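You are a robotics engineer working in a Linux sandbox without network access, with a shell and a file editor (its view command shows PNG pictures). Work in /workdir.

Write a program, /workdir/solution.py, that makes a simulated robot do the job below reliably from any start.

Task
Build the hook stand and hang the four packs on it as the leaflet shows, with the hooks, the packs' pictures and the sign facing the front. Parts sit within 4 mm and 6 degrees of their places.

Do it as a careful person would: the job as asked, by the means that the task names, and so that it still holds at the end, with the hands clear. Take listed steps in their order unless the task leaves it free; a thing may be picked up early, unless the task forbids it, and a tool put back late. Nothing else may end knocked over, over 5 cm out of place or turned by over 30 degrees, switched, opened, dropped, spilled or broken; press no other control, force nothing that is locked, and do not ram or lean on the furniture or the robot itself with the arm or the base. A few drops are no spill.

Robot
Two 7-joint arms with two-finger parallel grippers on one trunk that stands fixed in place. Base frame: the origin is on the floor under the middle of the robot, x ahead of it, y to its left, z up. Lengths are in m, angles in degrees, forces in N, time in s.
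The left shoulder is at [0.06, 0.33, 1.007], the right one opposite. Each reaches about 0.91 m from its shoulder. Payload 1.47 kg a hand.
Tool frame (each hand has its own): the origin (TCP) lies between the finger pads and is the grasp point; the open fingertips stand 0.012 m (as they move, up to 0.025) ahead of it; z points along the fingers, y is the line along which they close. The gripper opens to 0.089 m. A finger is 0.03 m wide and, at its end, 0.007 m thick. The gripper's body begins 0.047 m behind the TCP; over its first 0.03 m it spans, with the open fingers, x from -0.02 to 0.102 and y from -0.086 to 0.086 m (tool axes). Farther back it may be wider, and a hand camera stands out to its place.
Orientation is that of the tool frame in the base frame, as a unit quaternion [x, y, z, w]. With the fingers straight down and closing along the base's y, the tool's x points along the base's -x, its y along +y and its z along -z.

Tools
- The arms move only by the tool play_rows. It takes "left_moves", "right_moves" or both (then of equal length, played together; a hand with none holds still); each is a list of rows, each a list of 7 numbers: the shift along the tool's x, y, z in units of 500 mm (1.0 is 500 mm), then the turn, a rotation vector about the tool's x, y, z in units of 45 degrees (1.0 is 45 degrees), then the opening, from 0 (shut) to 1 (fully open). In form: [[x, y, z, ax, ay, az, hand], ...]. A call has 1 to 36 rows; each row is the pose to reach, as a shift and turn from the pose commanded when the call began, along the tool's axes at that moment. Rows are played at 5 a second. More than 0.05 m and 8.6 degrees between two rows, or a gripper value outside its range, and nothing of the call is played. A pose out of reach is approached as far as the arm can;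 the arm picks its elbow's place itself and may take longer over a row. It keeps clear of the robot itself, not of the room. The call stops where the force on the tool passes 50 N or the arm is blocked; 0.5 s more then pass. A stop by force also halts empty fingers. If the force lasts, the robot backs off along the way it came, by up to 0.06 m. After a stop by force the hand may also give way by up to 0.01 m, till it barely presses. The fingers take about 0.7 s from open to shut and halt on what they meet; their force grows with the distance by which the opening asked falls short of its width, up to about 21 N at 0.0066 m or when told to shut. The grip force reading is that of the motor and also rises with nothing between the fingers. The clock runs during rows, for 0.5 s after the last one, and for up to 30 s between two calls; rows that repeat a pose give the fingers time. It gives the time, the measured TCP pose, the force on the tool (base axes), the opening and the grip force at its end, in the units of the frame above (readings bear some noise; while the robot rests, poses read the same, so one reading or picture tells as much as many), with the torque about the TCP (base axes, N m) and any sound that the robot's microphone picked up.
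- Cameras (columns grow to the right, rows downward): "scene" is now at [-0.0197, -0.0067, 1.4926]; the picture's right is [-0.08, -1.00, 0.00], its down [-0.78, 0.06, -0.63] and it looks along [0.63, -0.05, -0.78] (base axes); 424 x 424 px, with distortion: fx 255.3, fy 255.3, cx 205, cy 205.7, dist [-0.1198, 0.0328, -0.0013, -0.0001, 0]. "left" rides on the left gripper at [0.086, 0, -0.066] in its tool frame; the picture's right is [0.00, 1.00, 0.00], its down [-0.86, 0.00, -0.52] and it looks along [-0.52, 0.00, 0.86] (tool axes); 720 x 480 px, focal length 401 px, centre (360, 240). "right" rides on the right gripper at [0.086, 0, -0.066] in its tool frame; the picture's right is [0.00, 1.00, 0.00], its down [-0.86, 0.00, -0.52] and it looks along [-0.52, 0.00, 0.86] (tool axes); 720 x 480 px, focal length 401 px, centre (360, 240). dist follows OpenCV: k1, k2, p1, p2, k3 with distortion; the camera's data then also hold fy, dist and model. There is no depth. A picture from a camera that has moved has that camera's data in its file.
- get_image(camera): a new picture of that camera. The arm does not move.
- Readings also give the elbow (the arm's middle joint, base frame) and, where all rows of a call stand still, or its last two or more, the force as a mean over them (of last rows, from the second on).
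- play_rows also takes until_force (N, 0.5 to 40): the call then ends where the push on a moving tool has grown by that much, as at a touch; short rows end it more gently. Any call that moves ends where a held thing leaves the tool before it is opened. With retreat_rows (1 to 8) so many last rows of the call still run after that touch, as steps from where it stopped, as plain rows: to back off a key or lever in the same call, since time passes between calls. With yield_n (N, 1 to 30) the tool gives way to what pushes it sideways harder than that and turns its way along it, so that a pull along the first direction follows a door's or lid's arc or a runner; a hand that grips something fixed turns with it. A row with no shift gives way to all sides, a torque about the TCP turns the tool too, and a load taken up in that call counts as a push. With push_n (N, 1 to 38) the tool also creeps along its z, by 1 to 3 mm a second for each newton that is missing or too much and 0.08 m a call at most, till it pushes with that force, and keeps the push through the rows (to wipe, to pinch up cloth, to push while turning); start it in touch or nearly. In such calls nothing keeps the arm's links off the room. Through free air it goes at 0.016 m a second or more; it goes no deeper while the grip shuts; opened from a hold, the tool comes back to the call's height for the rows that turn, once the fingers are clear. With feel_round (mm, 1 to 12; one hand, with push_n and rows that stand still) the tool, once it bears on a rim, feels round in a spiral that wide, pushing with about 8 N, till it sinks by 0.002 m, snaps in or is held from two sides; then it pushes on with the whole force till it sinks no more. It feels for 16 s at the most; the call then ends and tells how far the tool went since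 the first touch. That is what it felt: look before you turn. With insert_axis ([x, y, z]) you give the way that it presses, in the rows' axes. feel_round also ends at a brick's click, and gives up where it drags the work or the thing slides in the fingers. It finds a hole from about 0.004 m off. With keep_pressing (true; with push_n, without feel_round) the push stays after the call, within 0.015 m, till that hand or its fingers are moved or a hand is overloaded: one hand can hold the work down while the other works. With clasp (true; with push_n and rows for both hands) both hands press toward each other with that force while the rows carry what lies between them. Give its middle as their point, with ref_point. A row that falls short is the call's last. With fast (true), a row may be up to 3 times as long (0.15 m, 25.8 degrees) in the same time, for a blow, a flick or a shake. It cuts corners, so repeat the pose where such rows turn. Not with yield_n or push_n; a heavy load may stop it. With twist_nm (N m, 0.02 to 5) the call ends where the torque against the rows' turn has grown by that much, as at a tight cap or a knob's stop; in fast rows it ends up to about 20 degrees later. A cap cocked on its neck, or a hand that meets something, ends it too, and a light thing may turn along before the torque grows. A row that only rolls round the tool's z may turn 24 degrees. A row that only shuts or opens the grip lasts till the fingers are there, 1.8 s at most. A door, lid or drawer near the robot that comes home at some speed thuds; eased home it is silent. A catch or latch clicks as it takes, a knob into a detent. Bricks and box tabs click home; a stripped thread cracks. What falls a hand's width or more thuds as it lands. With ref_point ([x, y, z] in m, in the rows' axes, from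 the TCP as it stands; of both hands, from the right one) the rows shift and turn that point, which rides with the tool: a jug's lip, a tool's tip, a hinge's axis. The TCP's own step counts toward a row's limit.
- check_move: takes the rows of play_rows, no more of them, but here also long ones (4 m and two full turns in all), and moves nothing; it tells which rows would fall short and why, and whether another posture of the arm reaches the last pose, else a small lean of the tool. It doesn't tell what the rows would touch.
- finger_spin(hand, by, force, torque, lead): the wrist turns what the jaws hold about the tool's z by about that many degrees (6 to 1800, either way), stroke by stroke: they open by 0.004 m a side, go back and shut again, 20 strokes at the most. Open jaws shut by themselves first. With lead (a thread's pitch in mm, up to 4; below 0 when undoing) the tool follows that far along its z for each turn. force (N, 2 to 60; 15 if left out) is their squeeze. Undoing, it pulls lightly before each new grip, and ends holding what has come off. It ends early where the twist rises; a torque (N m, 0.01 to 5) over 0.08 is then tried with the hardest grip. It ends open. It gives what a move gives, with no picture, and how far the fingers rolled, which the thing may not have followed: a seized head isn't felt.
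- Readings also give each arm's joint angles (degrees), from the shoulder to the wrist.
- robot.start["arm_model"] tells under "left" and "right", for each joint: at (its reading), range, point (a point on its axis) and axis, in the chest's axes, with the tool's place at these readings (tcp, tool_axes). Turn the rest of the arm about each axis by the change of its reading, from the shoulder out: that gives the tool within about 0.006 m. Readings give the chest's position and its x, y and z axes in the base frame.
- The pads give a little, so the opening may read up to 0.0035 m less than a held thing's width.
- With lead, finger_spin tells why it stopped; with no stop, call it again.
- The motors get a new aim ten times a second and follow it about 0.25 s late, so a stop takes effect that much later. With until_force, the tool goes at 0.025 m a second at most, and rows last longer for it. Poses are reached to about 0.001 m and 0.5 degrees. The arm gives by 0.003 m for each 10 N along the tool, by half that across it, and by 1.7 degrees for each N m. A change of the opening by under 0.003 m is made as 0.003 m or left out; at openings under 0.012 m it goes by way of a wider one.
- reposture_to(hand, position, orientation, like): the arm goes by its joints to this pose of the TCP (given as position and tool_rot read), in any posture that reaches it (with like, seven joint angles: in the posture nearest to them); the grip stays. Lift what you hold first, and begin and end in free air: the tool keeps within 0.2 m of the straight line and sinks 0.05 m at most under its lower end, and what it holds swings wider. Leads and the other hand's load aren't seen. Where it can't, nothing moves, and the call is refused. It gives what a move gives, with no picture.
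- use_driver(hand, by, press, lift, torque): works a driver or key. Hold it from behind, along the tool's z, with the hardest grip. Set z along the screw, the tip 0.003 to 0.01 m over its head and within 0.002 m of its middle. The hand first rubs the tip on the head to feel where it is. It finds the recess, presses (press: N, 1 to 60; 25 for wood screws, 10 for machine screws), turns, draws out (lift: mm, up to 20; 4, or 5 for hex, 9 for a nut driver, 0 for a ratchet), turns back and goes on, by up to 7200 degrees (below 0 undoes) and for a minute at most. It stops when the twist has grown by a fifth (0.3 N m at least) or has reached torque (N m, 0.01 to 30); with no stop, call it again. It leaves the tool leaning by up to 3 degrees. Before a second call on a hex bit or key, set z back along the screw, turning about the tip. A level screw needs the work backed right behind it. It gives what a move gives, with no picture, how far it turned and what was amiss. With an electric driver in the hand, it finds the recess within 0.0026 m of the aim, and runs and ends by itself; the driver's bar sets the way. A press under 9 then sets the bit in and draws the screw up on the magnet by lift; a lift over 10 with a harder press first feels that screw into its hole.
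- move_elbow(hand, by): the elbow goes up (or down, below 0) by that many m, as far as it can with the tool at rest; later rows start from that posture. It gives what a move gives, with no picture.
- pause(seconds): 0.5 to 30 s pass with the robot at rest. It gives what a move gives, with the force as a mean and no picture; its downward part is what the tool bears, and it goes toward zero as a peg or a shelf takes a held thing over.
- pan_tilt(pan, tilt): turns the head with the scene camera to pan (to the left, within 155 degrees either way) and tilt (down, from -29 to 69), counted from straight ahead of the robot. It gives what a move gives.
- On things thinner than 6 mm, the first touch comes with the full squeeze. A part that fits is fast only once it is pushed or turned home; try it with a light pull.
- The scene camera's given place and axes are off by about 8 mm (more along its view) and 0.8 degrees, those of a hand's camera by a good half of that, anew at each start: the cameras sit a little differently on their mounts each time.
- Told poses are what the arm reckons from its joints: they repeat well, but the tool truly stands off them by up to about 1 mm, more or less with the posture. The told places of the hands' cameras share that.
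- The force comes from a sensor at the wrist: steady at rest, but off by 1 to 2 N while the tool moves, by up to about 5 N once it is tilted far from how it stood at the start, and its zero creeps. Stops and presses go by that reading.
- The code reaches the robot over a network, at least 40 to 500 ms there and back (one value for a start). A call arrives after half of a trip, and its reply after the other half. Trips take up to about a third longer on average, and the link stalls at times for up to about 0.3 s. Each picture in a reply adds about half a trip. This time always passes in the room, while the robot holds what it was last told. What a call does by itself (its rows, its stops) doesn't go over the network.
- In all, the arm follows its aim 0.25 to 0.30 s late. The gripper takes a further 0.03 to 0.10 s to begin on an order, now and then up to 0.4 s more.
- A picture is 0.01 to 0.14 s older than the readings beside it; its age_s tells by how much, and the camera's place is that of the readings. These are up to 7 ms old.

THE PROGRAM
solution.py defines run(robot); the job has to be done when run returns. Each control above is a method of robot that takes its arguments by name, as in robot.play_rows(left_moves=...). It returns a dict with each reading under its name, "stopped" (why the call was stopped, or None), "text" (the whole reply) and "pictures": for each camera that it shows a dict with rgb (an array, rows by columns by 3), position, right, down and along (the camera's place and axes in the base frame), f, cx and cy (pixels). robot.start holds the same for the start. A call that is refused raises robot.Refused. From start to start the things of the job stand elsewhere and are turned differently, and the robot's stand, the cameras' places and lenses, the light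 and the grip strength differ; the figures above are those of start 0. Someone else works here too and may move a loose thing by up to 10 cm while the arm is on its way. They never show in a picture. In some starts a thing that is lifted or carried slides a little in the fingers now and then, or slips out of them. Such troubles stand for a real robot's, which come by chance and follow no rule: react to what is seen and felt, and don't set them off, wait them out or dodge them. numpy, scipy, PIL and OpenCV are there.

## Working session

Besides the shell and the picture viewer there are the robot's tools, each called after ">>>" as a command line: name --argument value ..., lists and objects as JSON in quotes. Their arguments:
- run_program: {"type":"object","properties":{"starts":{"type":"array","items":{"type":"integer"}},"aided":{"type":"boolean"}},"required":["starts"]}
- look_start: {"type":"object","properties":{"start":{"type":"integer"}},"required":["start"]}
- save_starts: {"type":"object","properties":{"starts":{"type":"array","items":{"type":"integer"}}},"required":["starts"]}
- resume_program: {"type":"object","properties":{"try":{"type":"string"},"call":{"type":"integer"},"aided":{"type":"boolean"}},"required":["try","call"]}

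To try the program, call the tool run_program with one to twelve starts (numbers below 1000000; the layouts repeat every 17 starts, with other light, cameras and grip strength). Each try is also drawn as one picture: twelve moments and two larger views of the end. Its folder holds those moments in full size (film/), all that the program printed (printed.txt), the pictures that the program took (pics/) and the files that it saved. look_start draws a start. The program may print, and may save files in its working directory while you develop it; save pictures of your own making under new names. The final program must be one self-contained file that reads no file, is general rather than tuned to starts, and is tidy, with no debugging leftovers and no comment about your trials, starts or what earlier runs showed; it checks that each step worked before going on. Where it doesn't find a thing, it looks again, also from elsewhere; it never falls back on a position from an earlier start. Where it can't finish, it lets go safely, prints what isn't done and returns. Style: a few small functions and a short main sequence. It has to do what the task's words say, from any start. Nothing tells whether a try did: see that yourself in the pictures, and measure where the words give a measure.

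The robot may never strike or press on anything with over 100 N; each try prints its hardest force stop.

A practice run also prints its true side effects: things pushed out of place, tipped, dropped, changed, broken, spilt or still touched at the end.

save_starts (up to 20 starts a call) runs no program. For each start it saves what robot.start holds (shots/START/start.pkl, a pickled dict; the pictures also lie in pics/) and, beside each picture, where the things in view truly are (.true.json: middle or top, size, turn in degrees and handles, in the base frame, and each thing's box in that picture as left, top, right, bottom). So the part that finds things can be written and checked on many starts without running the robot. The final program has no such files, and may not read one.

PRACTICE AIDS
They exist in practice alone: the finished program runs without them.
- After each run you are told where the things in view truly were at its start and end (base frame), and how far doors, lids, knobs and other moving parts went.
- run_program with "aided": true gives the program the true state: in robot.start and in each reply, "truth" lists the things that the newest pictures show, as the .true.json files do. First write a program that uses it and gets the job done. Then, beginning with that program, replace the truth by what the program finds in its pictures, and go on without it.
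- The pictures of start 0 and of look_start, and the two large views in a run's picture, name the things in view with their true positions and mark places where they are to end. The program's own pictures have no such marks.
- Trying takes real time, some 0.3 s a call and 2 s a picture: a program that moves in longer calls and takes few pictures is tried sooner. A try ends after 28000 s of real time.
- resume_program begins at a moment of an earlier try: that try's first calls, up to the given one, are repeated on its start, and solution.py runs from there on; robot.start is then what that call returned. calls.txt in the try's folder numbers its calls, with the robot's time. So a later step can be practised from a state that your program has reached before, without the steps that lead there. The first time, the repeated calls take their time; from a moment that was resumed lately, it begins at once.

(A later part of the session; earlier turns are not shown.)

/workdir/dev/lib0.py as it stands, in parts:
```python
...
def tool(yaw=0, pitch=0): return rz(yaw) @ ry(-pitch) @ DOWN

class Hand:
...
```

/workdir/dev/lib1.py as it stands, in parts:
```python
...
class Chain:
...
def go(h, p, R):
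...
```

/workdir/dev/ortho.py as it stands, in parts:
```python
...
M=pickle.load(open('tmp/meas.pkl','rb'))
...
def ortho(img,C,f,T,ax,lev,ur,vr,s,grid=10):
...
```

```bash
cd /workdir; cut -c1-170 runs/006*/printed.txt
```

```text
left t 2.9 1.9 err [ 0.   0.5 -0.6] None [-37. -22.  -0. 117.   0.  85. -37.] [ 2.  0. -1. -0. -1.  0.  1.] fk [-0.1  0.1  0.3] []
right t 6.9 2.7 err [-0.1 -0.   0. ] None [ 16.  16.  -0. 102.   0.  61.  24.] [ 1.  0. -1. -0.  0.  0.  0.] fk [-0.6 -0.2 -0.8] []
right t 8.2 err [0.8 1.  0.3] f [ 0.  -0.1  0.2] w 0.0528 None [16.3, 24.0, -0.5, 109.0, 0.5, 46.9, 23.5]
right t 10.0 err [-0.7 -0.9 -0.2] f [ 0.  -0.1  0.3] w 0.0528 None [16.0, 29.1, -0.4, 110.6, 0.5, 40.2, 22.9]
right t 11.3 err [ 0.   0.2 -0.1] f [-0.8  0.2  1. ] w 0.0243 None [16.0, 29.1, -0.4, 110.6, 0.5, 40.1, 22.8]
right t 13.1 err [-4.4  1.8 -6.8] f [-5.5  1.3  0. ] w 0.0256 None [14.9, 37.7, -0.3, 97.0, 0.5, 46.3, 21.3]
[{'name': 'stand base', 'centre': [0.593, -0.043, 0.765], 'size': [0.31, 0.13, 0.05], 'yaw': -92.0, 'tilt': 0, 'foot_top_z': [0.74, 0.79]}]
right t 14.6 err [-1.1  0.6 -3. ] f [ -2.8   4.  -11.3] w 0.0259 None [15.8, 36.9, -1.2, 96.9, -0.3, 46.5, 23.3]
[-0.25, 0.04, 0.38] [{'name': 'stand base', 'centre': [0.596, -0.044, 0.769], 'size': [0.31, 0.13, 0.05], 'yaw': -91.0, 'tilt': 2, 'foot_top_z': [0.74, 0.798]}]
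right t 16.2 err [-0.5 -1.5  2.5] f [ -2.    2.1 -12.6] w 0.0275 None [15.8, 35.2, -1.4, 96.9, -0.6, 48.0, 23.3]
[-0.88, -0.09, 0.37] [{'name': 'stand base', 'centre': [0.598, -0.047, 0.777], 'size': [0.31, 0.13, 0.05], 'yaw': -92.0, 'tilt': 5, 'foot_top_z': [0.739, 0.816]}]
right t 17.6 err [ 2.1 -0.3  1.8] f [ -1.8   2.  -13.5] w 0.0301 None [14.7, 34.2, -0.5, 95.9, 0.8, 49.9, 21.7]
[-0.81, -0.06, 0.32] [{'name': 'stand base', 'centre': [0.599, -0.046, 0.784], 'size': [0.31, 0.13, 0.05], 'yaw': -92.0, 'tilt': 7, 'foot_top_z': [0.738, 0.829]}]
right t 19.9 err [ 5.2 -4.9  5.6] f [  0.2  -4.1 -11.3] w 0.0262 None [14.7, 36.6, -1.0, 96.7, 0.7, 46.1, 21.8]
[-0.7, -0.08, 0.29] [{'name': 'stand base', 'centre': [0.601, -0.049, 0.77], 'size': [0.31, 0.13, 0.05], 'yaw': -91.0, 'tilt': 2, 'foot_top_z': [0.739, 0.8]}]
right t 21.5 err [-0.8  2.7 -0.5] f [  0.2  -3.3 -10.4] w 0.025 None [12.9, 42.8, 1.5, 86.9, -0.4, 49.9, 12.4]
[-0.36, -0.03, 0.2]
right t 23.0 err [-1.8  5.1 -1.2] f [ -1.5   3.8 -11.4] w 0.0243 None [12.0, 50.3, 3.3, 73.6, -2.2, 56.3, 4.1]
[-0.33, -0.19, -0.31]
right t 24.4 err [-22.  -11.6  -0.5] f [-40.7 -10.9  -7. ] w 0.0259 None [10.5, 51.3, 4.9, 72.4, -4.0, 55.1, -4.6]
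[1.4, -3.76, -1.02]
right t 25.4 err [-50.  -29.    1.1] f [-3.7 -1.7 -7.8] w 0.0259 stopped in row 2 (right hand): the force on the tool passed its limit at 79 N (the readings are from afte
[0.12, -0.73, -0.05]
right t 26.9 err [-73.5 -52.3   0.8] f [ 0.  -1.9 -9.7] w 0.0259 stopped in row 5 (right hand): the force on the tool passed its limit at 77 N (the readings are from afte
[0.14, -0.4, -0.36]
[{'name': 'stand base', 'centre': [0.638, -0.058, 0.765], 'size': [0.31, 0.13, 0.05], 'yaw': -78.0, 'tilt': 0, 'foot_top_z': [0.74, 0.79]}]
right t 28.1 err [-1.1 -0.5  0.4] f [-5.9 -2.5 -1.2] w 0.0531 None [9.1, 51.5, 6.0, 71.5, -4.8, 56.5, -10.1]
right t 29.2 err [1.4 1.2 0.4] f [-0.3  0.1 -0.2] w 0.0531 None [9.5, 46.6, 6.1, 66.4, -4.6, 66.7, -10.1]
right t 32.2 1.9 err [ 0.7 -0.2 -0.3] None [-37. -22.   0. 116.  -0.  85. -37.] [ 2. -0. -2.  0. -0. -0.  0.] fk [-0.7  0.  -0.1] []
```

```bash
cd /workdir; ls runs/006_start11/film runs/006_start11/pics | tr '\n' ' '; python3 -c "
import cv2,glob,numpy as np
f=sorted(glob.glob('runs/006_start11/film/*'))
g=sorted(glob.glob('runs/006_start11/pics/*scene.png'))[-1]
cv2.imwrite('tmp/a.png',np.hstack([cv2.resize(cv2.imread(x),(640,640),interpolation=cv2.INTER_CUBIC)[:450] for x in (f[9],g)]))
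"
```

```text
runs/006_start11/film: 00_0s.png 01_7s.png 02_7s.png 03_13s.png 04_20s.png 05_20s.png 06_25s.png 07_25s.png 08_32s.png 09_34s.png 10_34s.png 11_34s.png  runs/006_start11/pics: 000_left.json 000_left.png 000_right.json 000_right.png 000_scene.json 000_scene.png 009_right.json 009_right.png 011_right.json 011_right.png 013_right.json 013_right.png 015_right.json 015_right.png 018_right.json 018_right.png 025_right.json 025_right.png 031_scene.json 031_scene.png 
```

View /workdir/tmp/a.png

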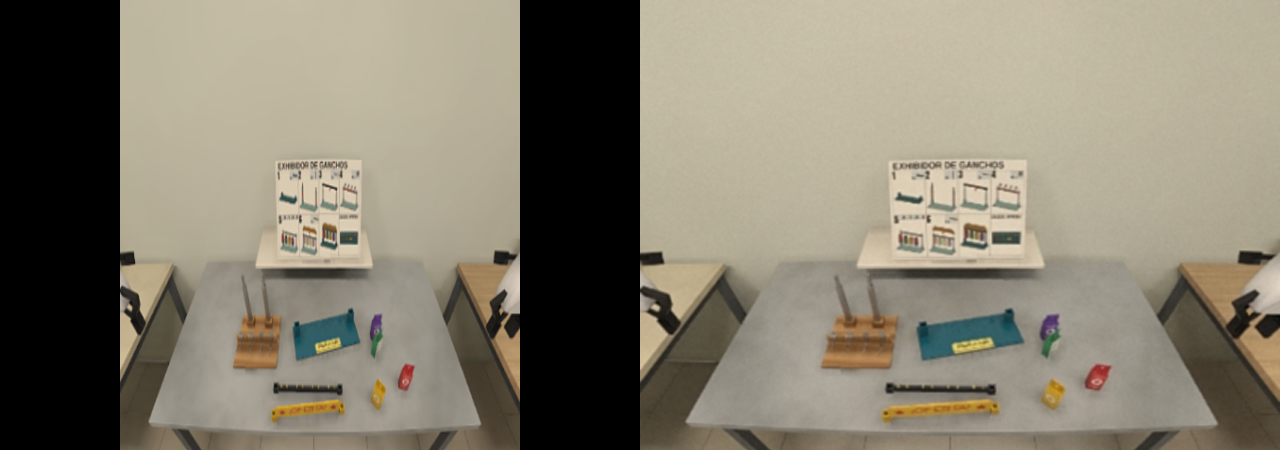

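```bash
cd /workdir; python3 -c "
import cv2,glob,numpy as np,json,pickle
p=json.load(open('runs/006_start11/pics/031_scene.json'))
def gp(u,v,z):
    K=np.array([[p['f'],0,p['cx']],[0,p['fy'],p['cy']],[0,0,1]]); x,y=cv2.undistortPoints(np.float32([[[u*424/640,v*424/640]]]),K,np.array(p['dist']))[0,0]
    d=x*np.array(p['right'])+y*np.array(p['down'])+p['along']; return (p['position']+d*(z-p['position'][2])/d[2]).round(3)
print('shelf',gp(218,264,.88),gp(403,264,.88)); print('table',gp(50,424,.74),gp(576,426,.74),gp(140,262,.74),gp(486,262,.74))
for n in 'abc':
  r=pickle.load(open(f'runs/006_start11/{n}.pkl','rb')); print(r['pictures']['right']['position'],[t for t in r['truth'] if 'leaf' in t['name']])
for i in range(17):
    N=set()
    for f in glob.glob(f'shots/{i}/pics/*true.json'):
        for t in json.load(open(f))['things']:
            if t['name'].split()[-1] not in 'base post bar hook pack sign'.split(): N.add((t['name'],tuple(t['centre']),t['yaw']))
    print(i,N)
"
```

```text
shelf [0.82  0.293 0.88 ] [ 0.82 -0.3   0.88]
table [0.327 0.679 0.74 ] [ 0.321 -0.697  0.74 ] [1.028 0.689 0.74 ] [ 1.029 -0.721  0.74 ]
[ 0.7186 -0.1906  0.8378] [{'name': 'leaflet', 'centre': [0.933, -0.024, 1.013], 'size': [0.42, 0.193, 0.265], 'yaw': -89.0, 'tilt': 0, 'foot_top_z': [0.88, 1.145]}]
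[ 0.726  -0.1995  0.8536] [{'name': 'leaflet', 'centre': [0.933, -0.024, 1.013], 'size': [0.42, 0.193, 0.265], 'yaw': -89.0, 'tilt': 0, 'foot_top_z': [0.88, 1.145]}]
[ 0.7906 -0.1414  0.8487] [{'name': 'leaflet', 'centre': [0.933, -0.024, 1.013], 'size': [0.42, 0.193, 0.265], 'yaw': -89.0, 'tilt': 0, 'foot_top_z': [0.88, 1.145]}]
0 {('parts board', (0.594, 0.252, 0.765), -61.0)}
1 {('parts board', (0.591, 0.469, 0.765), -68.0)}
2 {('parts board', (0.712, 0.34, 0.765), -66.0)}
3 set()
4 {('parts board', (0.513, 0.27, 0.765), -90.0)}
5 set()
6 {('parts board', (0.492, 0.244, 0.765), -64.0)}
7 {('parts board', (0.575, 0.313, 0.765), -117.0)}
8 {('parts board', (0.619, 0.45, 0.765), -124.0)}
9 {('parts board', (0.49, 0.346, 0.765), -109.0)}
10 set()
11 {('parts board', (0.614, 0.269, 0.765), -90.0)}
12 set()
13 {('parts board', (0.643, 0.232, 0.765), -66.0)}
14 {('parts board', (0.624, 0.337, 0.765), -58.0)}
15 set()
16 set()
```

```bash
cd /workdir; cat > tmp/g.py <<'EOF'
import sys; sys.path.insert(0,'dev')
from ortho import *
import glob
from scipy.spatial.transform import Rotation as Rot
def pose(R=np.eye(3), p=(0,0,0)):
    T=np.eye(4); T[:3,:3]=R; T[:3,3]=p; return T
def twist(v): return pose(cv2.Rodrigues(np.array(v[3:],float))[0], v[:3])
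def told(p): return pose(Rot.from_matrix(np.array([p['right'],p['down'],p['along']]).T).as_matrix(),p['position'])
ims=[]
for n in range(4):
    p=pickle.load(open(f'runs/005_start0/grip{n}.pkl','rb'))['pictures']['right']; C=told(p)@twist(M['x'][8:14])
    ims.append(ortho(p['rgb'],C,p['f'],pose(p=[.45,.15,1.0508]),1,0 if n==0 else -10,(-115,60) if n==0 else (-10,100),(-30,210),3,grid=20))
cv2.imwrite('tmp/a.png',np.hstack(ims))
for f in sorted(glob.glob('runs/005_start0/[lr]base*.pkl')):
    r=pickle.load(open(f,'rb')); s,p=list(r['pictures'].items())[0]
    m=np.linalg.inv(pose(Rot.from_quat(r[s+'_tool_rot']).as_matrix(),r[s+'_position']))@told(p); print(s,m[:3,3].round(4),m[:3,2].round(4),m[0,0].round(4))
EOF
python3 tmp/g.py
cat dev/lib0.py dev/lib1.py - > solution.py <<'EOF'
def run(robot):
    L, R = Hand(robot, 'left'), Hand(robot, 'right')
    for h in L, R: h.chain = Chain(robot.start, h.side)
    out = [robot.start]
    go(R, [0.3, -0.55, 1.1], tool(180, 0))
    for h, s in (L, -1), (R, 1):
        for x, y, z, yaw, pitch in [(.40, -.22, 1.12, -10, 0), (.5, -.04, 1.05, -90, 0), (.64, -.12, 1.05, 180, -25), (.55, -.25, 1.05, 90, 0), (.52, -.15, 1.08, 5, 40)][:5 if s == 1 else 4]:
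            go(h, [x, y * s, z], tool(yaw * s, pitch)); r = dict(h.r); r.update(robot.get_image(camera=h.side)); out.append(r)
        go(h, [0.3, -0.55 * s, 1.1], tool(180, 0))
    pickle.dump(out, open('survey.pkl', 'wb'))
    print('.' * 1500)
EOF
sed -i "s/    print('.' \* 1500)/    print(' ' * 3000)/" solution.py
```

```text
left [ 0.0856 -0.0006 -0.0668] [-5.164e-01  8.000e-04  8.563e-01] 0.0014
left [ 0.0857 -0.0004 -0.0665] [-5.182e-01 -6.000e-04  8.553e-01] 0.001
left [ 0.0853 -0.001  -0.0667] [-5.173e-01  5.000e-04  8.558e-01] 0.0012
left [ 0.0856 -0.0007 -0.0664] [-0.517  -0.0014  0.856 ] -0.0006
right [ 0.0865  0.0001 -0.0667] [-0.5202  0.0038  0.8541] 0.002
right [ 0.0872 -0.0006 -0.0672] [-0.5154  0.0016  0.8569] 0.0019
right [ 0.0869 -0.0002 -0.0658] [-5.188e-01  8.000e-04  8.549e-01] 0.002
right [ 0.086  -0.0004 -0.0664] [-0.5168  0.0023  0.8561] 0.0032
```

View /workdir/tmp/a.png

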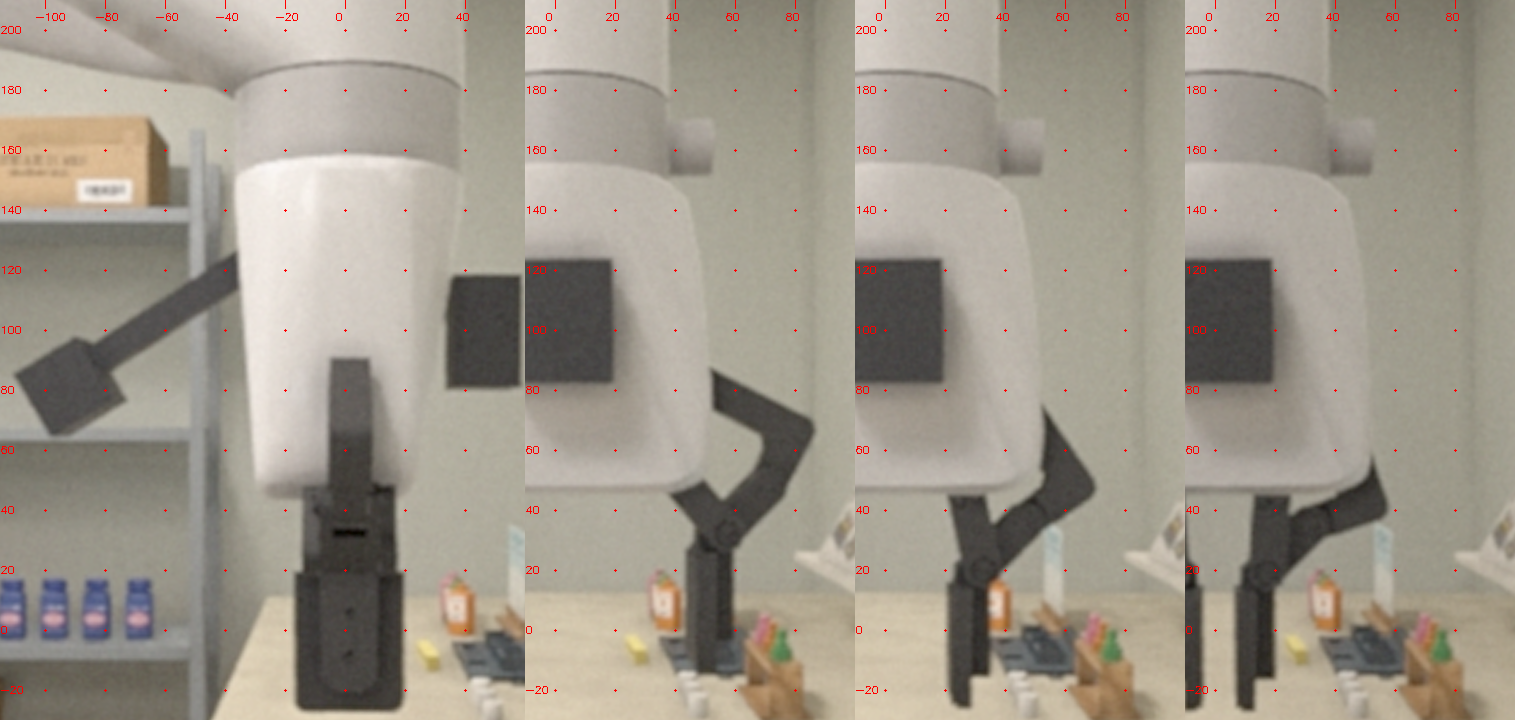

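>>> run_program --starts '[0,1,2,3,4,5,6,7,8]' --aided true

```text
start 0: the program ran to its end; ended at 39 s after 21 calls; force stops 0; side effects: none; picture: runs/007_start0/film.png
truly, at the start (base frame, m): stand base middle [0.814, -0.133, 0.765], turned 122.0 degrees; stand post middle [0.625, 0.32, 0.853], turned -61.0 degrees; stand post middle [0.668, 0.241, 0.853], turned -61.0 degrees; cross bar middle [0.615, -0.059, 0.753], turned 80.0 degrees; display hook middle [0.519, 0.294, 0.78], turned -61.0 degrees; display hook middle [0.542, 0.251, 0.78], turned -61.0 degrees; display hook middle [0.565, 0.209, 0.78], turned -61.0 degrees; display hook middle [0.588, 0.167, 0.78], turned -61.0 degrees; hair tie pack middle [0.586, -0.497, 0.788], turned -73.0 degrees; dental floss pack middle [0.639, -0.285, 0.788], turned 177.0 degrees; plaster pack middle [0.553, -0.254, 0.788], turned -78.0 degrees; lip balm pack middle [0.663, -0.476, 0.788], turned -167.0 degrees; offer sign middle [0.503, -0.126, 0.769], turned 89.0 degrees; parts board middle [0.594, 0.252, 0.765], turned -61.0 degrees
truly, at the end (base frame, m): stand base middle [0.814, -0.133, 0.765], turned 122.0 degrees; stand post middle [0.625, 0.32, 0.853], turned -61.0 degrees; stand post middle [0.668, 0.241, 0.853], turned -61.0 degrees; cross bar middle [0.615, -0.059, 0.753], turned 80.0 degrees; display hook middle [0.519, 0.294, 0.78], turned -61.0 degrees; display hook middle [0.542, 0.251, 0.78], turned -61.0 degrees; display hook middle [0.565, 0.209, 0.78], turned -61.0 degrees; display hook middle [0.588, 0.167, 0.78], turned -61.0 degrees; hair tie pack middle [0.586, -0.497, 0.788], turned -73.0 degrees; dental floss pack middle [0.639, -0.285, 0.788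], turned 177.0 degrees; plaster pack middle [0.553, -0.254, 0.788], turned -78.0 degrees; lip balm pack middle [0.663, -0.476, 0.788], turned -167.0 degrees; offer sign middle [0.503, -0.126, 0.769], turned 89.0 degrees

start 1: the program ran to its end; ended at 42 s after 21 calls; force stops 0; side effects: none; picture: runs/007_start1/film.png
truly, at the start (base frame, m): stand base middle [0.672, 0.102, 0.765], turned -67.0 degrees; stand post middle [0.629, 0.533, 0.853], turned -68.0 degrees; stand post middle [0.663, 0.45, 0.853], turned -68.0 degrees; cross bar middle [0.516, 0.104, 0.753], turned -94.0 degrees; display hook middle [0.522, 0.519, 0.78], turned -68.0 degrees; display hook middle [0.54, 0.474, 0.78], turned -68.0 degrees; display hook middle [0.558, 0.43, 0.78], turned -68.0 degrees; display hook middle [0.576, 0.385, 0.78], turned -68.0 degrees; hair tie pack middle [0.527, -0.164, 0.788], turned -85.0 degrees; dental floss pack middle [0.744, -0.161, 0.788], turned -128.0 degrees; plaster pack middle [0.627, -0.137, 0.788], turned 34.0 degrees; lip balm pack middle [0.644, -0.292, 0.788], turned -47.0 degrees; offer sign middle [0.457, 0.033, 0.769], turned 91.0 degrees; parts board middle [0.591, 0.469, 0.765], turned -68.0 degrees
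truly, at the end (base frame, m): stand base middle [0.672, 0.102, 0.765], turned -67.0 degrees; stand post middle [0.629, 0.533, 0.853], turned -68.0 degrees; stand post middle [0.663, 0.45, 0.853], turned -68.0 degrees; cross bar middle [0.516, 0.104, 0.753], turned -94.0 degrees; display hook middle [0.522, 0.519, 0.78], turned -68.0 degrees; display hook middle [0.54, 0.474, 0.78], turned -68.0 degrees; display hook middle [0.558, 0.43, 0.78], turned -68.0 degrees; display hook middle [0.576, 0.385, 0.78], turned -68.0 degrees; hair tie pack middle [0.527, -0.164, 0.788], turned -85.0 degrees; dental floss pack middle [0.744, -0.161, 0.788], turned -128.0 degrees; plaster pack middle [0.627, -0.137, 0.788], turned 34.0 degrees; lip balm pack middle [0.644, -0.292, 0.788], turned -47.0 degrees; offer sign middle [0.457, 0.033, 0.769], turned 91.0 degrees

start 2: the program ran to its end; ended at 36 s after 21 calls; force stops 0; side effects: none; picture: runs/007_start2/film.png
truly, at the start (base frame, m): stand base middle [0.665, 0.017, 0.765], turned -106.0 degrees; stand post middle [0.748, 0.406, 0.853], turned -66.0 degrees; stand post middle [0.785, 0.324, 0.853], turned -66.0 degrees; cross bar middle [0.523, -0.024, 0.753], turned 91.0 degrees; display hook middle [0.641, 0.387, 0.78], turned -66.0 degrees; display hook middle [0.661, 0.344, 0.78], turned -66.0 degrees; display hook middle [0.68, 0.3, 0.78], turned -66.0 degrees; display hook middle [0.7, 0.256, 0.78], turned -66.0 degrees; hair tie pack middle [0.493, -0.312, 0.788], turned -42.0 degrees; dental floss pack middle [0.776, -0.227, 0.788], turned -76.0 degrees; plaster pack middle [0.543, -0.207, 0.788], turned -134.0 degrees; lip balm pack middle [0.622, -0.29, 0.788], turned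 -68.0 degrees; offer sign middle [0.446, 0.047, 0.769], turned 80.0 degrees; parts board middle [0.712, 0.34, 0.765], turned -66.0 degrees
truly, at the end (base frame, m): stand base middle [0.665, 0.017, 0.765], turned -106.0 degrees; stand post middle [0.748, 0.406, 0.853], turned -66.0 degrees; stand post middle [0.785, 0.324, 0.853], turned -66.0 degrees; cross bar middle [0.523, -0.024, 0.753], turned 91.0 degrees; display hook middle [0.641, 0.387, 0.78], turned -66.0 degrees; display hook middle [0.661, 0.344, 0.78], turned -66.0 degrees; display hook middle [0.68, 0.3, 0.78], turned -66.0 degrees; display hook middle [0.7, 0.256, 0.78], turned -66.0 degrees; hair tie pack middle [0.493, -0.312, 0.788], turned -42.0 degrees; dental floss pack middle [0.776, -0.227, 0.788], turned -76.0 degrees; plaster pack middle [0.543, -0.207, 0.788], turned -134.0 degrees; lip balm pack middle [0.622, -0.29, 0.788], turned -68.0 degrees; offer sign middle [0.446, 0.047, 0.769], turned 80.0 degrees

start 3: the program ran to its end; ended at 43 s after 21 calls; force stops 0; side effects: none; picture: runs/007_start3/film.png
truly, at the start (base frame, m): stand base middle [0.671, -0.057, 0.765], turned 94.0 degrees; stand post middle [0.832, 0.27, 0.853], turned -111.0 degrees; stand post middle [0.8, 0.186, 0.853], turned -111.0 degrees; cross bar middle [0.565, 0.0, 0.753], turned -90.0 degrees; display hook middle [0.744, 0.333, 0.78], turned -111.0 degrees; display hook middle [0.727, 0.288, 0.78], turned -111.0 degrees; display hook middle [0.71, 0.243, 0.78], turned -111.0 degrees; display hook middle [0.693, 0.199, 0.78], turned -111.0 degrees; hair tie pack middle [0.491, -0.237, 0.788], turned 62.0 degrees; dental floss pack middle [0.759, -0.309, 0.788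], turned -100.0 degrees; plaster pack middle [0.558, -0.195, 0.788], turned -110.0 degrees; offer sign middle [0.484, -0.023, 0.769], turned 81.0 degrees
truly, at the end (base frame, m): stand base middle [0.671, -0.057, 0.765], turned 94.0 degrees; stand post middle [0.832, 0.27, 0.853], turned -111.0 degrees; stand post middle [0.8, 0.186, 0.853], turned -111.0 degrees; cross bar middle [0.565, 0.0, 0.753], turned -90.0 degrees; display hook middle [0.744, 0.333, 0.78], turned -111.0 degrees; display hook middle [0.727, 0.288, 0.78], turned -111.0 degrees; display hook middle [0.71, 0.243, 0.78], turned -111.0 degrees; display hook middle [0.693, 0.199, 0.78], turned -111.0 degrees; hair tie pack middle [0.491, -0.237, 0.788], turned 62.0 degrees; dental floss pack middle [0.759, -0.309, 0.788], turned -100.0 degrees; plaster pack middle [0.558, -0.195, 0.788], turned -110.0 degrees; lip balm pack middle [0.762, -0.399, 0.788], turned -113.0 degrees; offer sign middle [0.484, -0.023, 0.769], turned 81.0 degrees

start 4: the program ran to its end; ended at 40 s after 21 calls; force stops 0; side effects: none; picture: runs/007_start4/film.png
truly, at the start (base frame, m): stand base middle [0.754, -0.1, 0.765], turned 105.0 degrees; stand post middle [0.572, 0.316, 0.853], turned -90.0 degrees; stand post middle [0.573, 0.226, 0.853], turned -90.0 degrees; cross bar middle [0.544, -0.12, 0.753], turned -78.0 degrees; display hook middle [0.467, 0.342, 0.78], turned -90.0 degrees; display hook middle [0.467, 0.294, 0.78], turned -90.0 degrees; display hook middle [0.467, 0.246, 0.78], turned -90.0 degrees; display hook middle [0.468, 0.198, 0.78], turned -90.0 degrees; hair tie pack middle [0.594, -0.38, 0.788], turned 106.0 degrees; dental floss pack middle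 [0.613, -0.27, 0.788], turned -97.0 degrees; plaster pack middle [0.543, -0.332, 0.788], turned -69.0 degrees; lip balm pack middle [0.736, -0.363, 0.788], turned -69.0 degrees; offer sign middle [0.379, -0.015, 0.769], turned -94.0 degrees; parts board middle [0.513, 0.27, 0.765], turned -90.0 degrees
truly, at the end (base frame, m): stand base middle [0.754, -0.1, 0.765], turned 105.0 degrees; stand post middle [0.572, 0.316, 0.853], turned -90.0 degrees; stand post middle [0.573, 0.226, 0.853], turned -90.0 degrees; cross bar middle [0.544, -0.12, 0.753], turned -78.0 degrees; display hook middle [0.467, 0.342, 0.78], turned -90.0 degrees; display hook middle [0.467, 0.294, 0.78], turned -90.0 degrees; display hook middle [0.467, 0.246, 0.78], turned -90.0 degrees; display hook middle [0.468, 0.198, 0.78], turned -90.0 degrees; hair tie pack middle [0.594, -0.38, 0.788], turned 106.0 degrees; dental floss pack middle [0.613, -0.27, 0.788], turned -97.0 degrees; plaster pack middle [0.543, -0.332, 0.788], turned -69.0 degrees; lip balm pack middle [0.736, -0.363, 0.788], turned -69.0 degrees; offer sign middle [0.379, -0.015, 0.769], turned -94.0 degrees

start 5: the program ran to its end; ended at 44 s after 21 calls; force stops 0; side effects: none; picture: runs/007_start5/film.png
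truly, at the start (base frame, m): stand base middle [0.744, -0.132, 0.765], turned 99.0 degrees; stand post middle [0.754, 0.279, 0.853], turned -66.0 degrees; stand post middle [0.791, 0.197, 0.853], turned -66.0 degrees; cross bar middle [0.575, -0.186, 0.753], turned -84.0 degrees; display hook middle [0.646, 0.26, 0.78], turned -66.0 degrees; display hook middle [0.666, 0.216, 0.78], turned -66.0 degrees; hair tie pack middle [0.733, -0.49, 0.788], turned -50.0 degrees; dental floss pack middle [0.681, -0.363, 0.788], turned -106.0 degrees; plaster pack middle [0.562, -0.383, 0.788], turned -87.0 degrees; lip balm pack middle [0.791, -0.385, 0.788], turned -105.0 degrees; offer sign middle [0.487, -0.107, 0.769], turned 80.0 degrees
truly, at the end (base frame, m): stand base middle [0.744, -0.132, 0.765], turned 99.0 degrees; stand post middle [0.754, 0.279, 0.853], turned -66.0 degrees; stand post middle [0.791, 0.197, 0.853], turned -66.0 degrees; cross bar middle [0.575, -0.186, 0.753], turned -84.0 degrees; display hook middle [0.646, 0.26, 0.78], turned -66.0 degrees; display hook middle [0.666, 0.216, 0.78], turned -66.0 degrees; display hook middle [0.686, 0.172, 0.78], turned -66.0 degrees; display hook middle [0.706, 0.129, 0.78], turned -66.0 degrees; hair tie pack middle [0.733, -0.49, 0.788], turned -50.0 degrees; dental floss pack middle [0.681, -0.363, 0.788], turned -106.0 degrees; plaster pack middle [0.562, -0.383, 0.788], turned -87.0 degrees; lip balm pack middle [0.791, -0.385, 0.788], turned -105.0 degrees; offer sign middle [0.487, -0.107, 0.769], turned 80.0 degrees

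start 6: the program ran to its end; ended at 37 s after 21 calls; force stops 0; side effects: none; picture: runs/007_start6/film.png
truly, at the start (base frame, m): stand base middle [0.645, -0.096, 0.765], turned 80.0 degrees; stand post middle [0.526, 0.31, 0.853], turned -64.0 degrees; stand post middle [0.565, 0.229, 0.853], turned -64.0 degrees; cross bar middle [0.511, -0.202, 0.753], turned -87.0 degrees; display hook middle [0.42, 0.289, 0.78], turned -64.0 degrees; display hook middle [0.44, 0.246, 0.78], turned -64.0 degrees; display hook middle [0.461, 0.203, 0.78], turned -64.0 degrees; display hook middle [0.482, 0.159, 0.78], turned -64.0 degrees; hair tie pack middle [0.447, -0.411, 0.788], turned -77.0 degrees; dental floss pack middle [0.589, -0.305, 0.788], turned -130.0 degrees; plaster pack middle [0.537, -0.392, 0.788], turned 158.0 degrees; lip balm pack middle [0.678, -0.365, 0.788], turned -68.0 degrees; offer sign middle [0.394, -0.144, 0.769], turned -101.0 degrees; parts board middle [0.492, 0.244, 0.765], turned -64.0 degrees
truly, at the end (base frame, m): stand base middle [0.645, -0.096, 0.765], turned 80.0 degrees; stand post middle [0.526, 0.31, 0.853], turned -64.0 degrees; stand post middle [0.565, 0.229, 0.853], turned -64.0 degrees; cross bar middle [0.511, -0.202, 0.753], turned -87.0 degrees; display hook middle [0.42, 0.289, 0.78], turned -64.0 degrees; display hook middle [0.44, 0.246, 0.78], turned -64.0 degrees; display hook middle [0.461, 0.203, 0.78], turned -64.0 degrees; display hook middle [0.482, 0.159, 0.78], turned -64.0 degrees; hair tie pack middle [0.447, -0.411, 0.788], turned -77.0 degrees; dental floss pack middle [0.589, -0.305, 0.788], turned -130.0 degrees; plaster pack middle [0.537, -0.392, 0.788],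 turned 158.0 degrees; lip balm pack middle [0.678, -0.365, 0.788], turned -68.0 degrees; offer sign middle [0.394, -0.144, 0.769], turned -101.0 degrees

start 7: the program ran to its end; ended at 37 s after 21 calls; force stops 0; side effects: none; picture: runs/007_start7/film.png
truly, at the start (base frame, m): stand base middle [0.673, -0.027, 0.765], turned -145.0 degrees; stand post middle [0.649, 0.326, 0.853], turned -117.0 degrees; stand post middle [0.607, 0.246, 0.853], turned -117.0 degrees; cross bar middle [0.46, -0.124, 0.753], turned -96.0 degrees; display hook middle [0.568, 0.398, 0.78], turned -117.0 degrees; display hook middle [0.546, 0.355, 0.78], turned -117.0 degrees; display hook middle [0.524, 0.313, 0.78], turned -117.0 degrees; display hook middle [0.501, 0.27, 0.78], turned -117.0 degrees; hair tie pack middle [0.531, -0.413, 0.788], turned -143.0 degrees; dental floss pack middle [0.626, -0.219, 0.788], turned -63.0 degrees; plaster pack middle [0.449, -0.35, 0.788], turned -136.0 degrees; lip balm pack middle [0.716, -0.309, 0.788], turned -93.0 degrees; offer sign middle [0.387, -0.09, 0.769], turned -82.0 degrees; parts board middle [0.575, 0.313, 0.765], turned -117.0 degrees
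truly, at the end (base frame, m): stand base middle [0.673, -0.027, 0.765], turned -145.0 degrees; stand post middle [0.649, 0.326, 0.853], turned -117.0 degrees; stand post middle [0.607, 0.246, 0.853], turned -117.0 degrees; cross bar middle [0.46, -0.124, 0.753], turned -96.0 degrees; display hook middle [0.568, 0.398, 0.78], turned -117.0 degrees; display hook middle [0.546, 0.355, 0.78], turned -117.0 degrees; display hook middle [0.524, 0.313, 0.78], turned -117.0 degrees; display hook middle [0.501, 0.27, 0.78], turned -117.0 degrees; hair tie pack middle [0.531, -0.413, 0.788], turned -143.0 degrees; dental floss pack middle [0.626, -0.219, 0.788], turned -63.0 degrees; plaster pack middle [0.449, -0.35, 0.788], turned -136.0 degrees; lip balm pack middle [0.716, -0.309, 0.788], turned -93.0 degrees; offer sign middle [0.387, -0.09, 0.769], turned -82.0 degrees

start 8: the program ran to its end; ended at 41 s after 21 calls; force stops 0; side effects: none; picture: runs/007_start8/film.png
truly, at the start (base frame, m): stand base middle [0.741, 0.127, 0.765], turned 77.0 degrees; stand post middle [0.694, 0.453, 0.853], turned -124.0 degrees; stand post middle [0.643, 0.379, 0.853], turned -124.0 degrees; cross bar middle [0.587, 0.093, 0.753], turned 101.0 degrees; display hook middle [0.622, 0.535, 0.78], turned -124.0 degrees; display hook middle [0.595, 0.495, 0.78], turned -124.0 degrees; display hook middle [0.568, 0.456, 0.78], turned -124.0 degrees; display hook middle [0.541, 0.416, 0.78], turned -124.0 degrees; hair tie pack middle [0.53, -0.18, 0.788], turned -53.0 degrees; dental floss pack middle [0.661, -0.097, 0.788], turned -97.0 degrees; plaster pack middle [0.59, -0.09, 0.788], turned -109.0 degrees; lip balm pack middle [0.703, -0.298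, 0.788], turned 72.0 degrees; offer sign middle [0.505, 0.102, 0.769], turned -91.0 degrees; parts board middle [0.619, 0.45, 0.765], turned -124.0 degrees
truly, at the end (base frame, m): stand base middle [0.741, 0.127, 0.765], turned 77.0 degrees; stand post middle [0.694, 0.453, 0.853], turned -124.0 degrees; stand post middle [0.643, 0.379, 0.853], turned -124.0 degrees; cross bar middle [0.587, 0.093, 0.753], turned 101.0 degrees; display hook middle [0.568, 0.456, 0.78], turned -124.0 degrees; hair tie pack middle [0.53, -0.18, 0.788], turned -53.0 degrees; dental floss pack middle [0.661, -0.097, 0.788], turned -97.0 degrees; plaster pack middle [0.59, -0.09, 0.788], turned -109.0 degrees; lip balm pack middle [0.703, -0.298, 0.788], turned 72.0 degrees; offer sign middle [0.505, 0.102, 0.769], turned -91.0 degrees
```

```bash
cd /workdir; cat > tmp/s.py <<'EOF'
import pickle,cv2,numpy as np
S=pickle.load(open('runs/007_start8/survey.pkl','rb'))
ims=[cv2.resize(list(r['pictures'].values())[0]['rgb'][::-1,::-1,::-1],(480,320),interpolation=cv2.INTER_AREA) for r in S[1:]]
L=[]
for i in range(9):
    r=pickle.load(open(f'runs/007_start{i}/survey.pkl','rb'))[-1]; p=r['pictures']['right']
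    t=[t for t in r['truth'] if t['name']=='leaflet']; print(i,t and (t[0]['centre'],t[0]['size'],t[0]['yaw']),p['f'],p['cx'],p['cy'],'dist' in p)
    d=np.array(t[0]['centre'])+[-.05,-.1,-.07]-p['position']; u=int(d@p['right']/(d@p['along'])*p['f']+360); v=int(d@p['down']/(d@p['along'])*p['f']+240)
    L.append(cv2.resize(p['rgb'][v-50:v+50,u-100:u+100][::-1,::-1,::-1],(288,144),interpolation=cv2.INTER_CUBIC))
L.append(L[0]*0)
cv2.imwrite('tmp/a.png',np.vstack([np.hstack(ims[i:i+3]) for i in (0,3,6)]+[np.hstack(L[:5]),np.hstack(L[5:])]))
EOF
python3 tmp/s.py; grep -h -e "no ik" -e refus runs/007*/printed.txt | sort | uniq -c
```

```text
0 [] 400.7 360.0 240.0 FalseTraceback (most recent call last):
  File "/workdir/tmp/s.py", line 8, in <module>
    d=np.array(t[0]['centre'])+[-.05,-.1,-.07]-p['position']; u=int(d@p['right']/(d@p['along'])*p['f']+360); v=int(d@p['down']/(d@p['along'])*p['f']+240)
               ~^^^
IndexError: list index out of range
```

View /workdir/tmp/a.png

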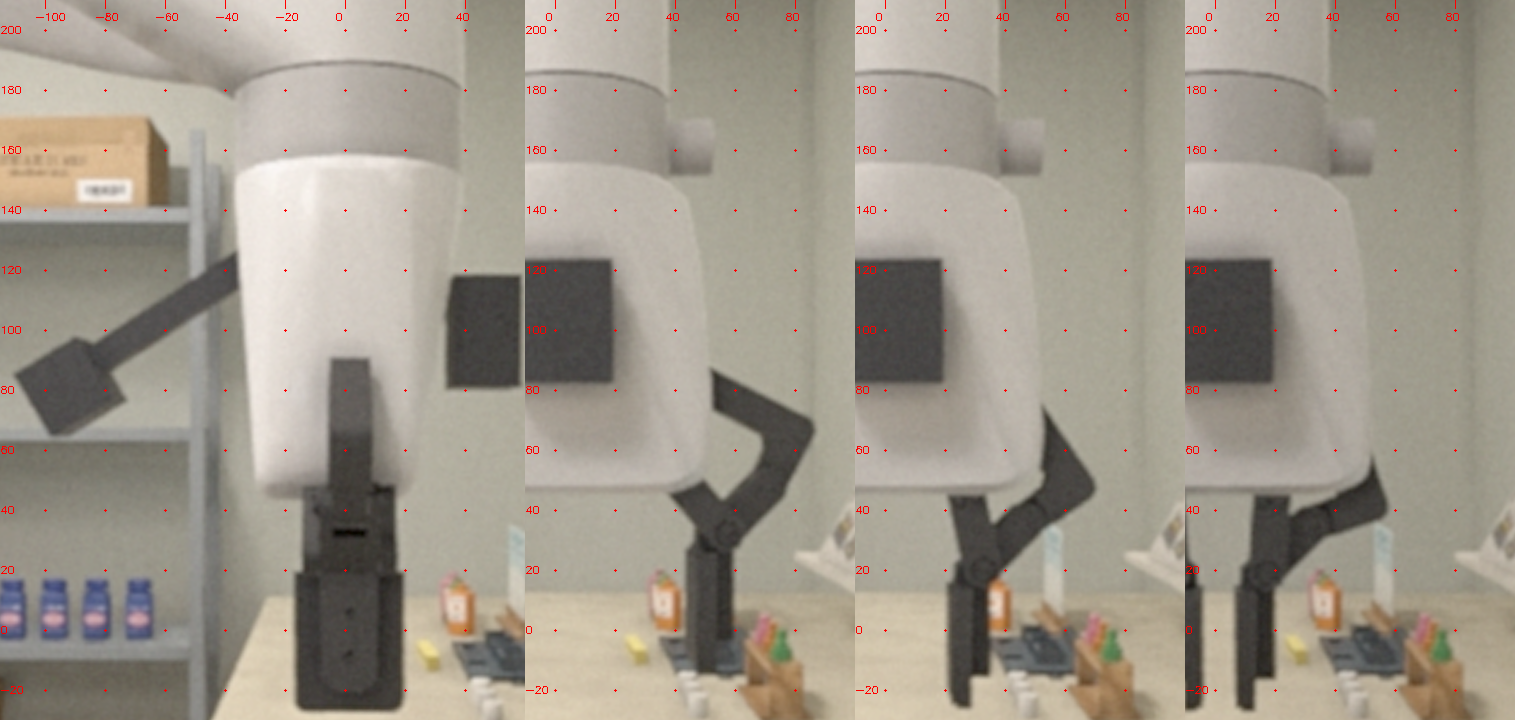

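```bash
cd /workdir; rm tmp/a.png; cat > tmp/s.py <<'EOF'
import pickle,cv2,numpy as np
S=pickle.load(open('runs/007_start8/survey.pkl','rb'))
ims=[cv2.resize(list(r['pictures'].values())[0]['rgb'][::-1,::-1,::-1],(480,320),interpolation=cv2.INTER_AREA) for r in S[1:]]
for i in range(9):
    SS=pickle.load(open(f'runs/007_start{i}/survey.pkl','rb')); p=SS[-1]['pictures']['right']
    t=[t for r in SS for t in r['truth'] if t['name']=='leaflet']; print(i,t and (t[0]['centre'],t[0]['size'],t[0]['yaw']),p['f'],p['cx'],p['cy'],'dist' in p)
cv2.imwrite('tmp/a.png',np.vstack([np.hstack(ims[i:i+3]) for i in (0,3,6)]))
EOF
python3 tmp/s.py
```

```text
0 ([1.029, -0.105, 1.013], [0.42, 0.193, 0.265], -90.0) 400.7 360.0 240.0 False
1 ([0.984, 0.1, 1.013], [0.42, 0.193, 0.265], -90.0) 400.7 360.0 240.0 False
2 ([0.982, 0.028, 1.013], [0.42, 0.193, 0.265], -90.0) 400.7 360.0 240.0 False
3 ([1.034, 0.0, 1.013], [0.42, 0.193, 0.265], -90.0) 400.7 360.0 240.0 False
4 ([0.934, -0.05, 1.013], [0.42, 0.193, 0.265], -90.0) 400.7 360.0 240.0 False
5 ([1.033, -0.082, 1.013], [0.42, 0.193, 0.265], -90.0) 400.7 360.0 240.0 False
6 ([0.93, -0.116, 1.013], [0.42, 0.193, 0.265], -89.0) 400.7 360.0 240.0 False
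7 ([0.934, -0.05, 1.013], [0.42, 0.193, 0.265], -90.0) 400.7 360.0 240.0 False
8 ([1.034, 0.1, 1.013], [0.42, 0.193, 0.265], -90.0) 400.7 360.0 240.0 False
```

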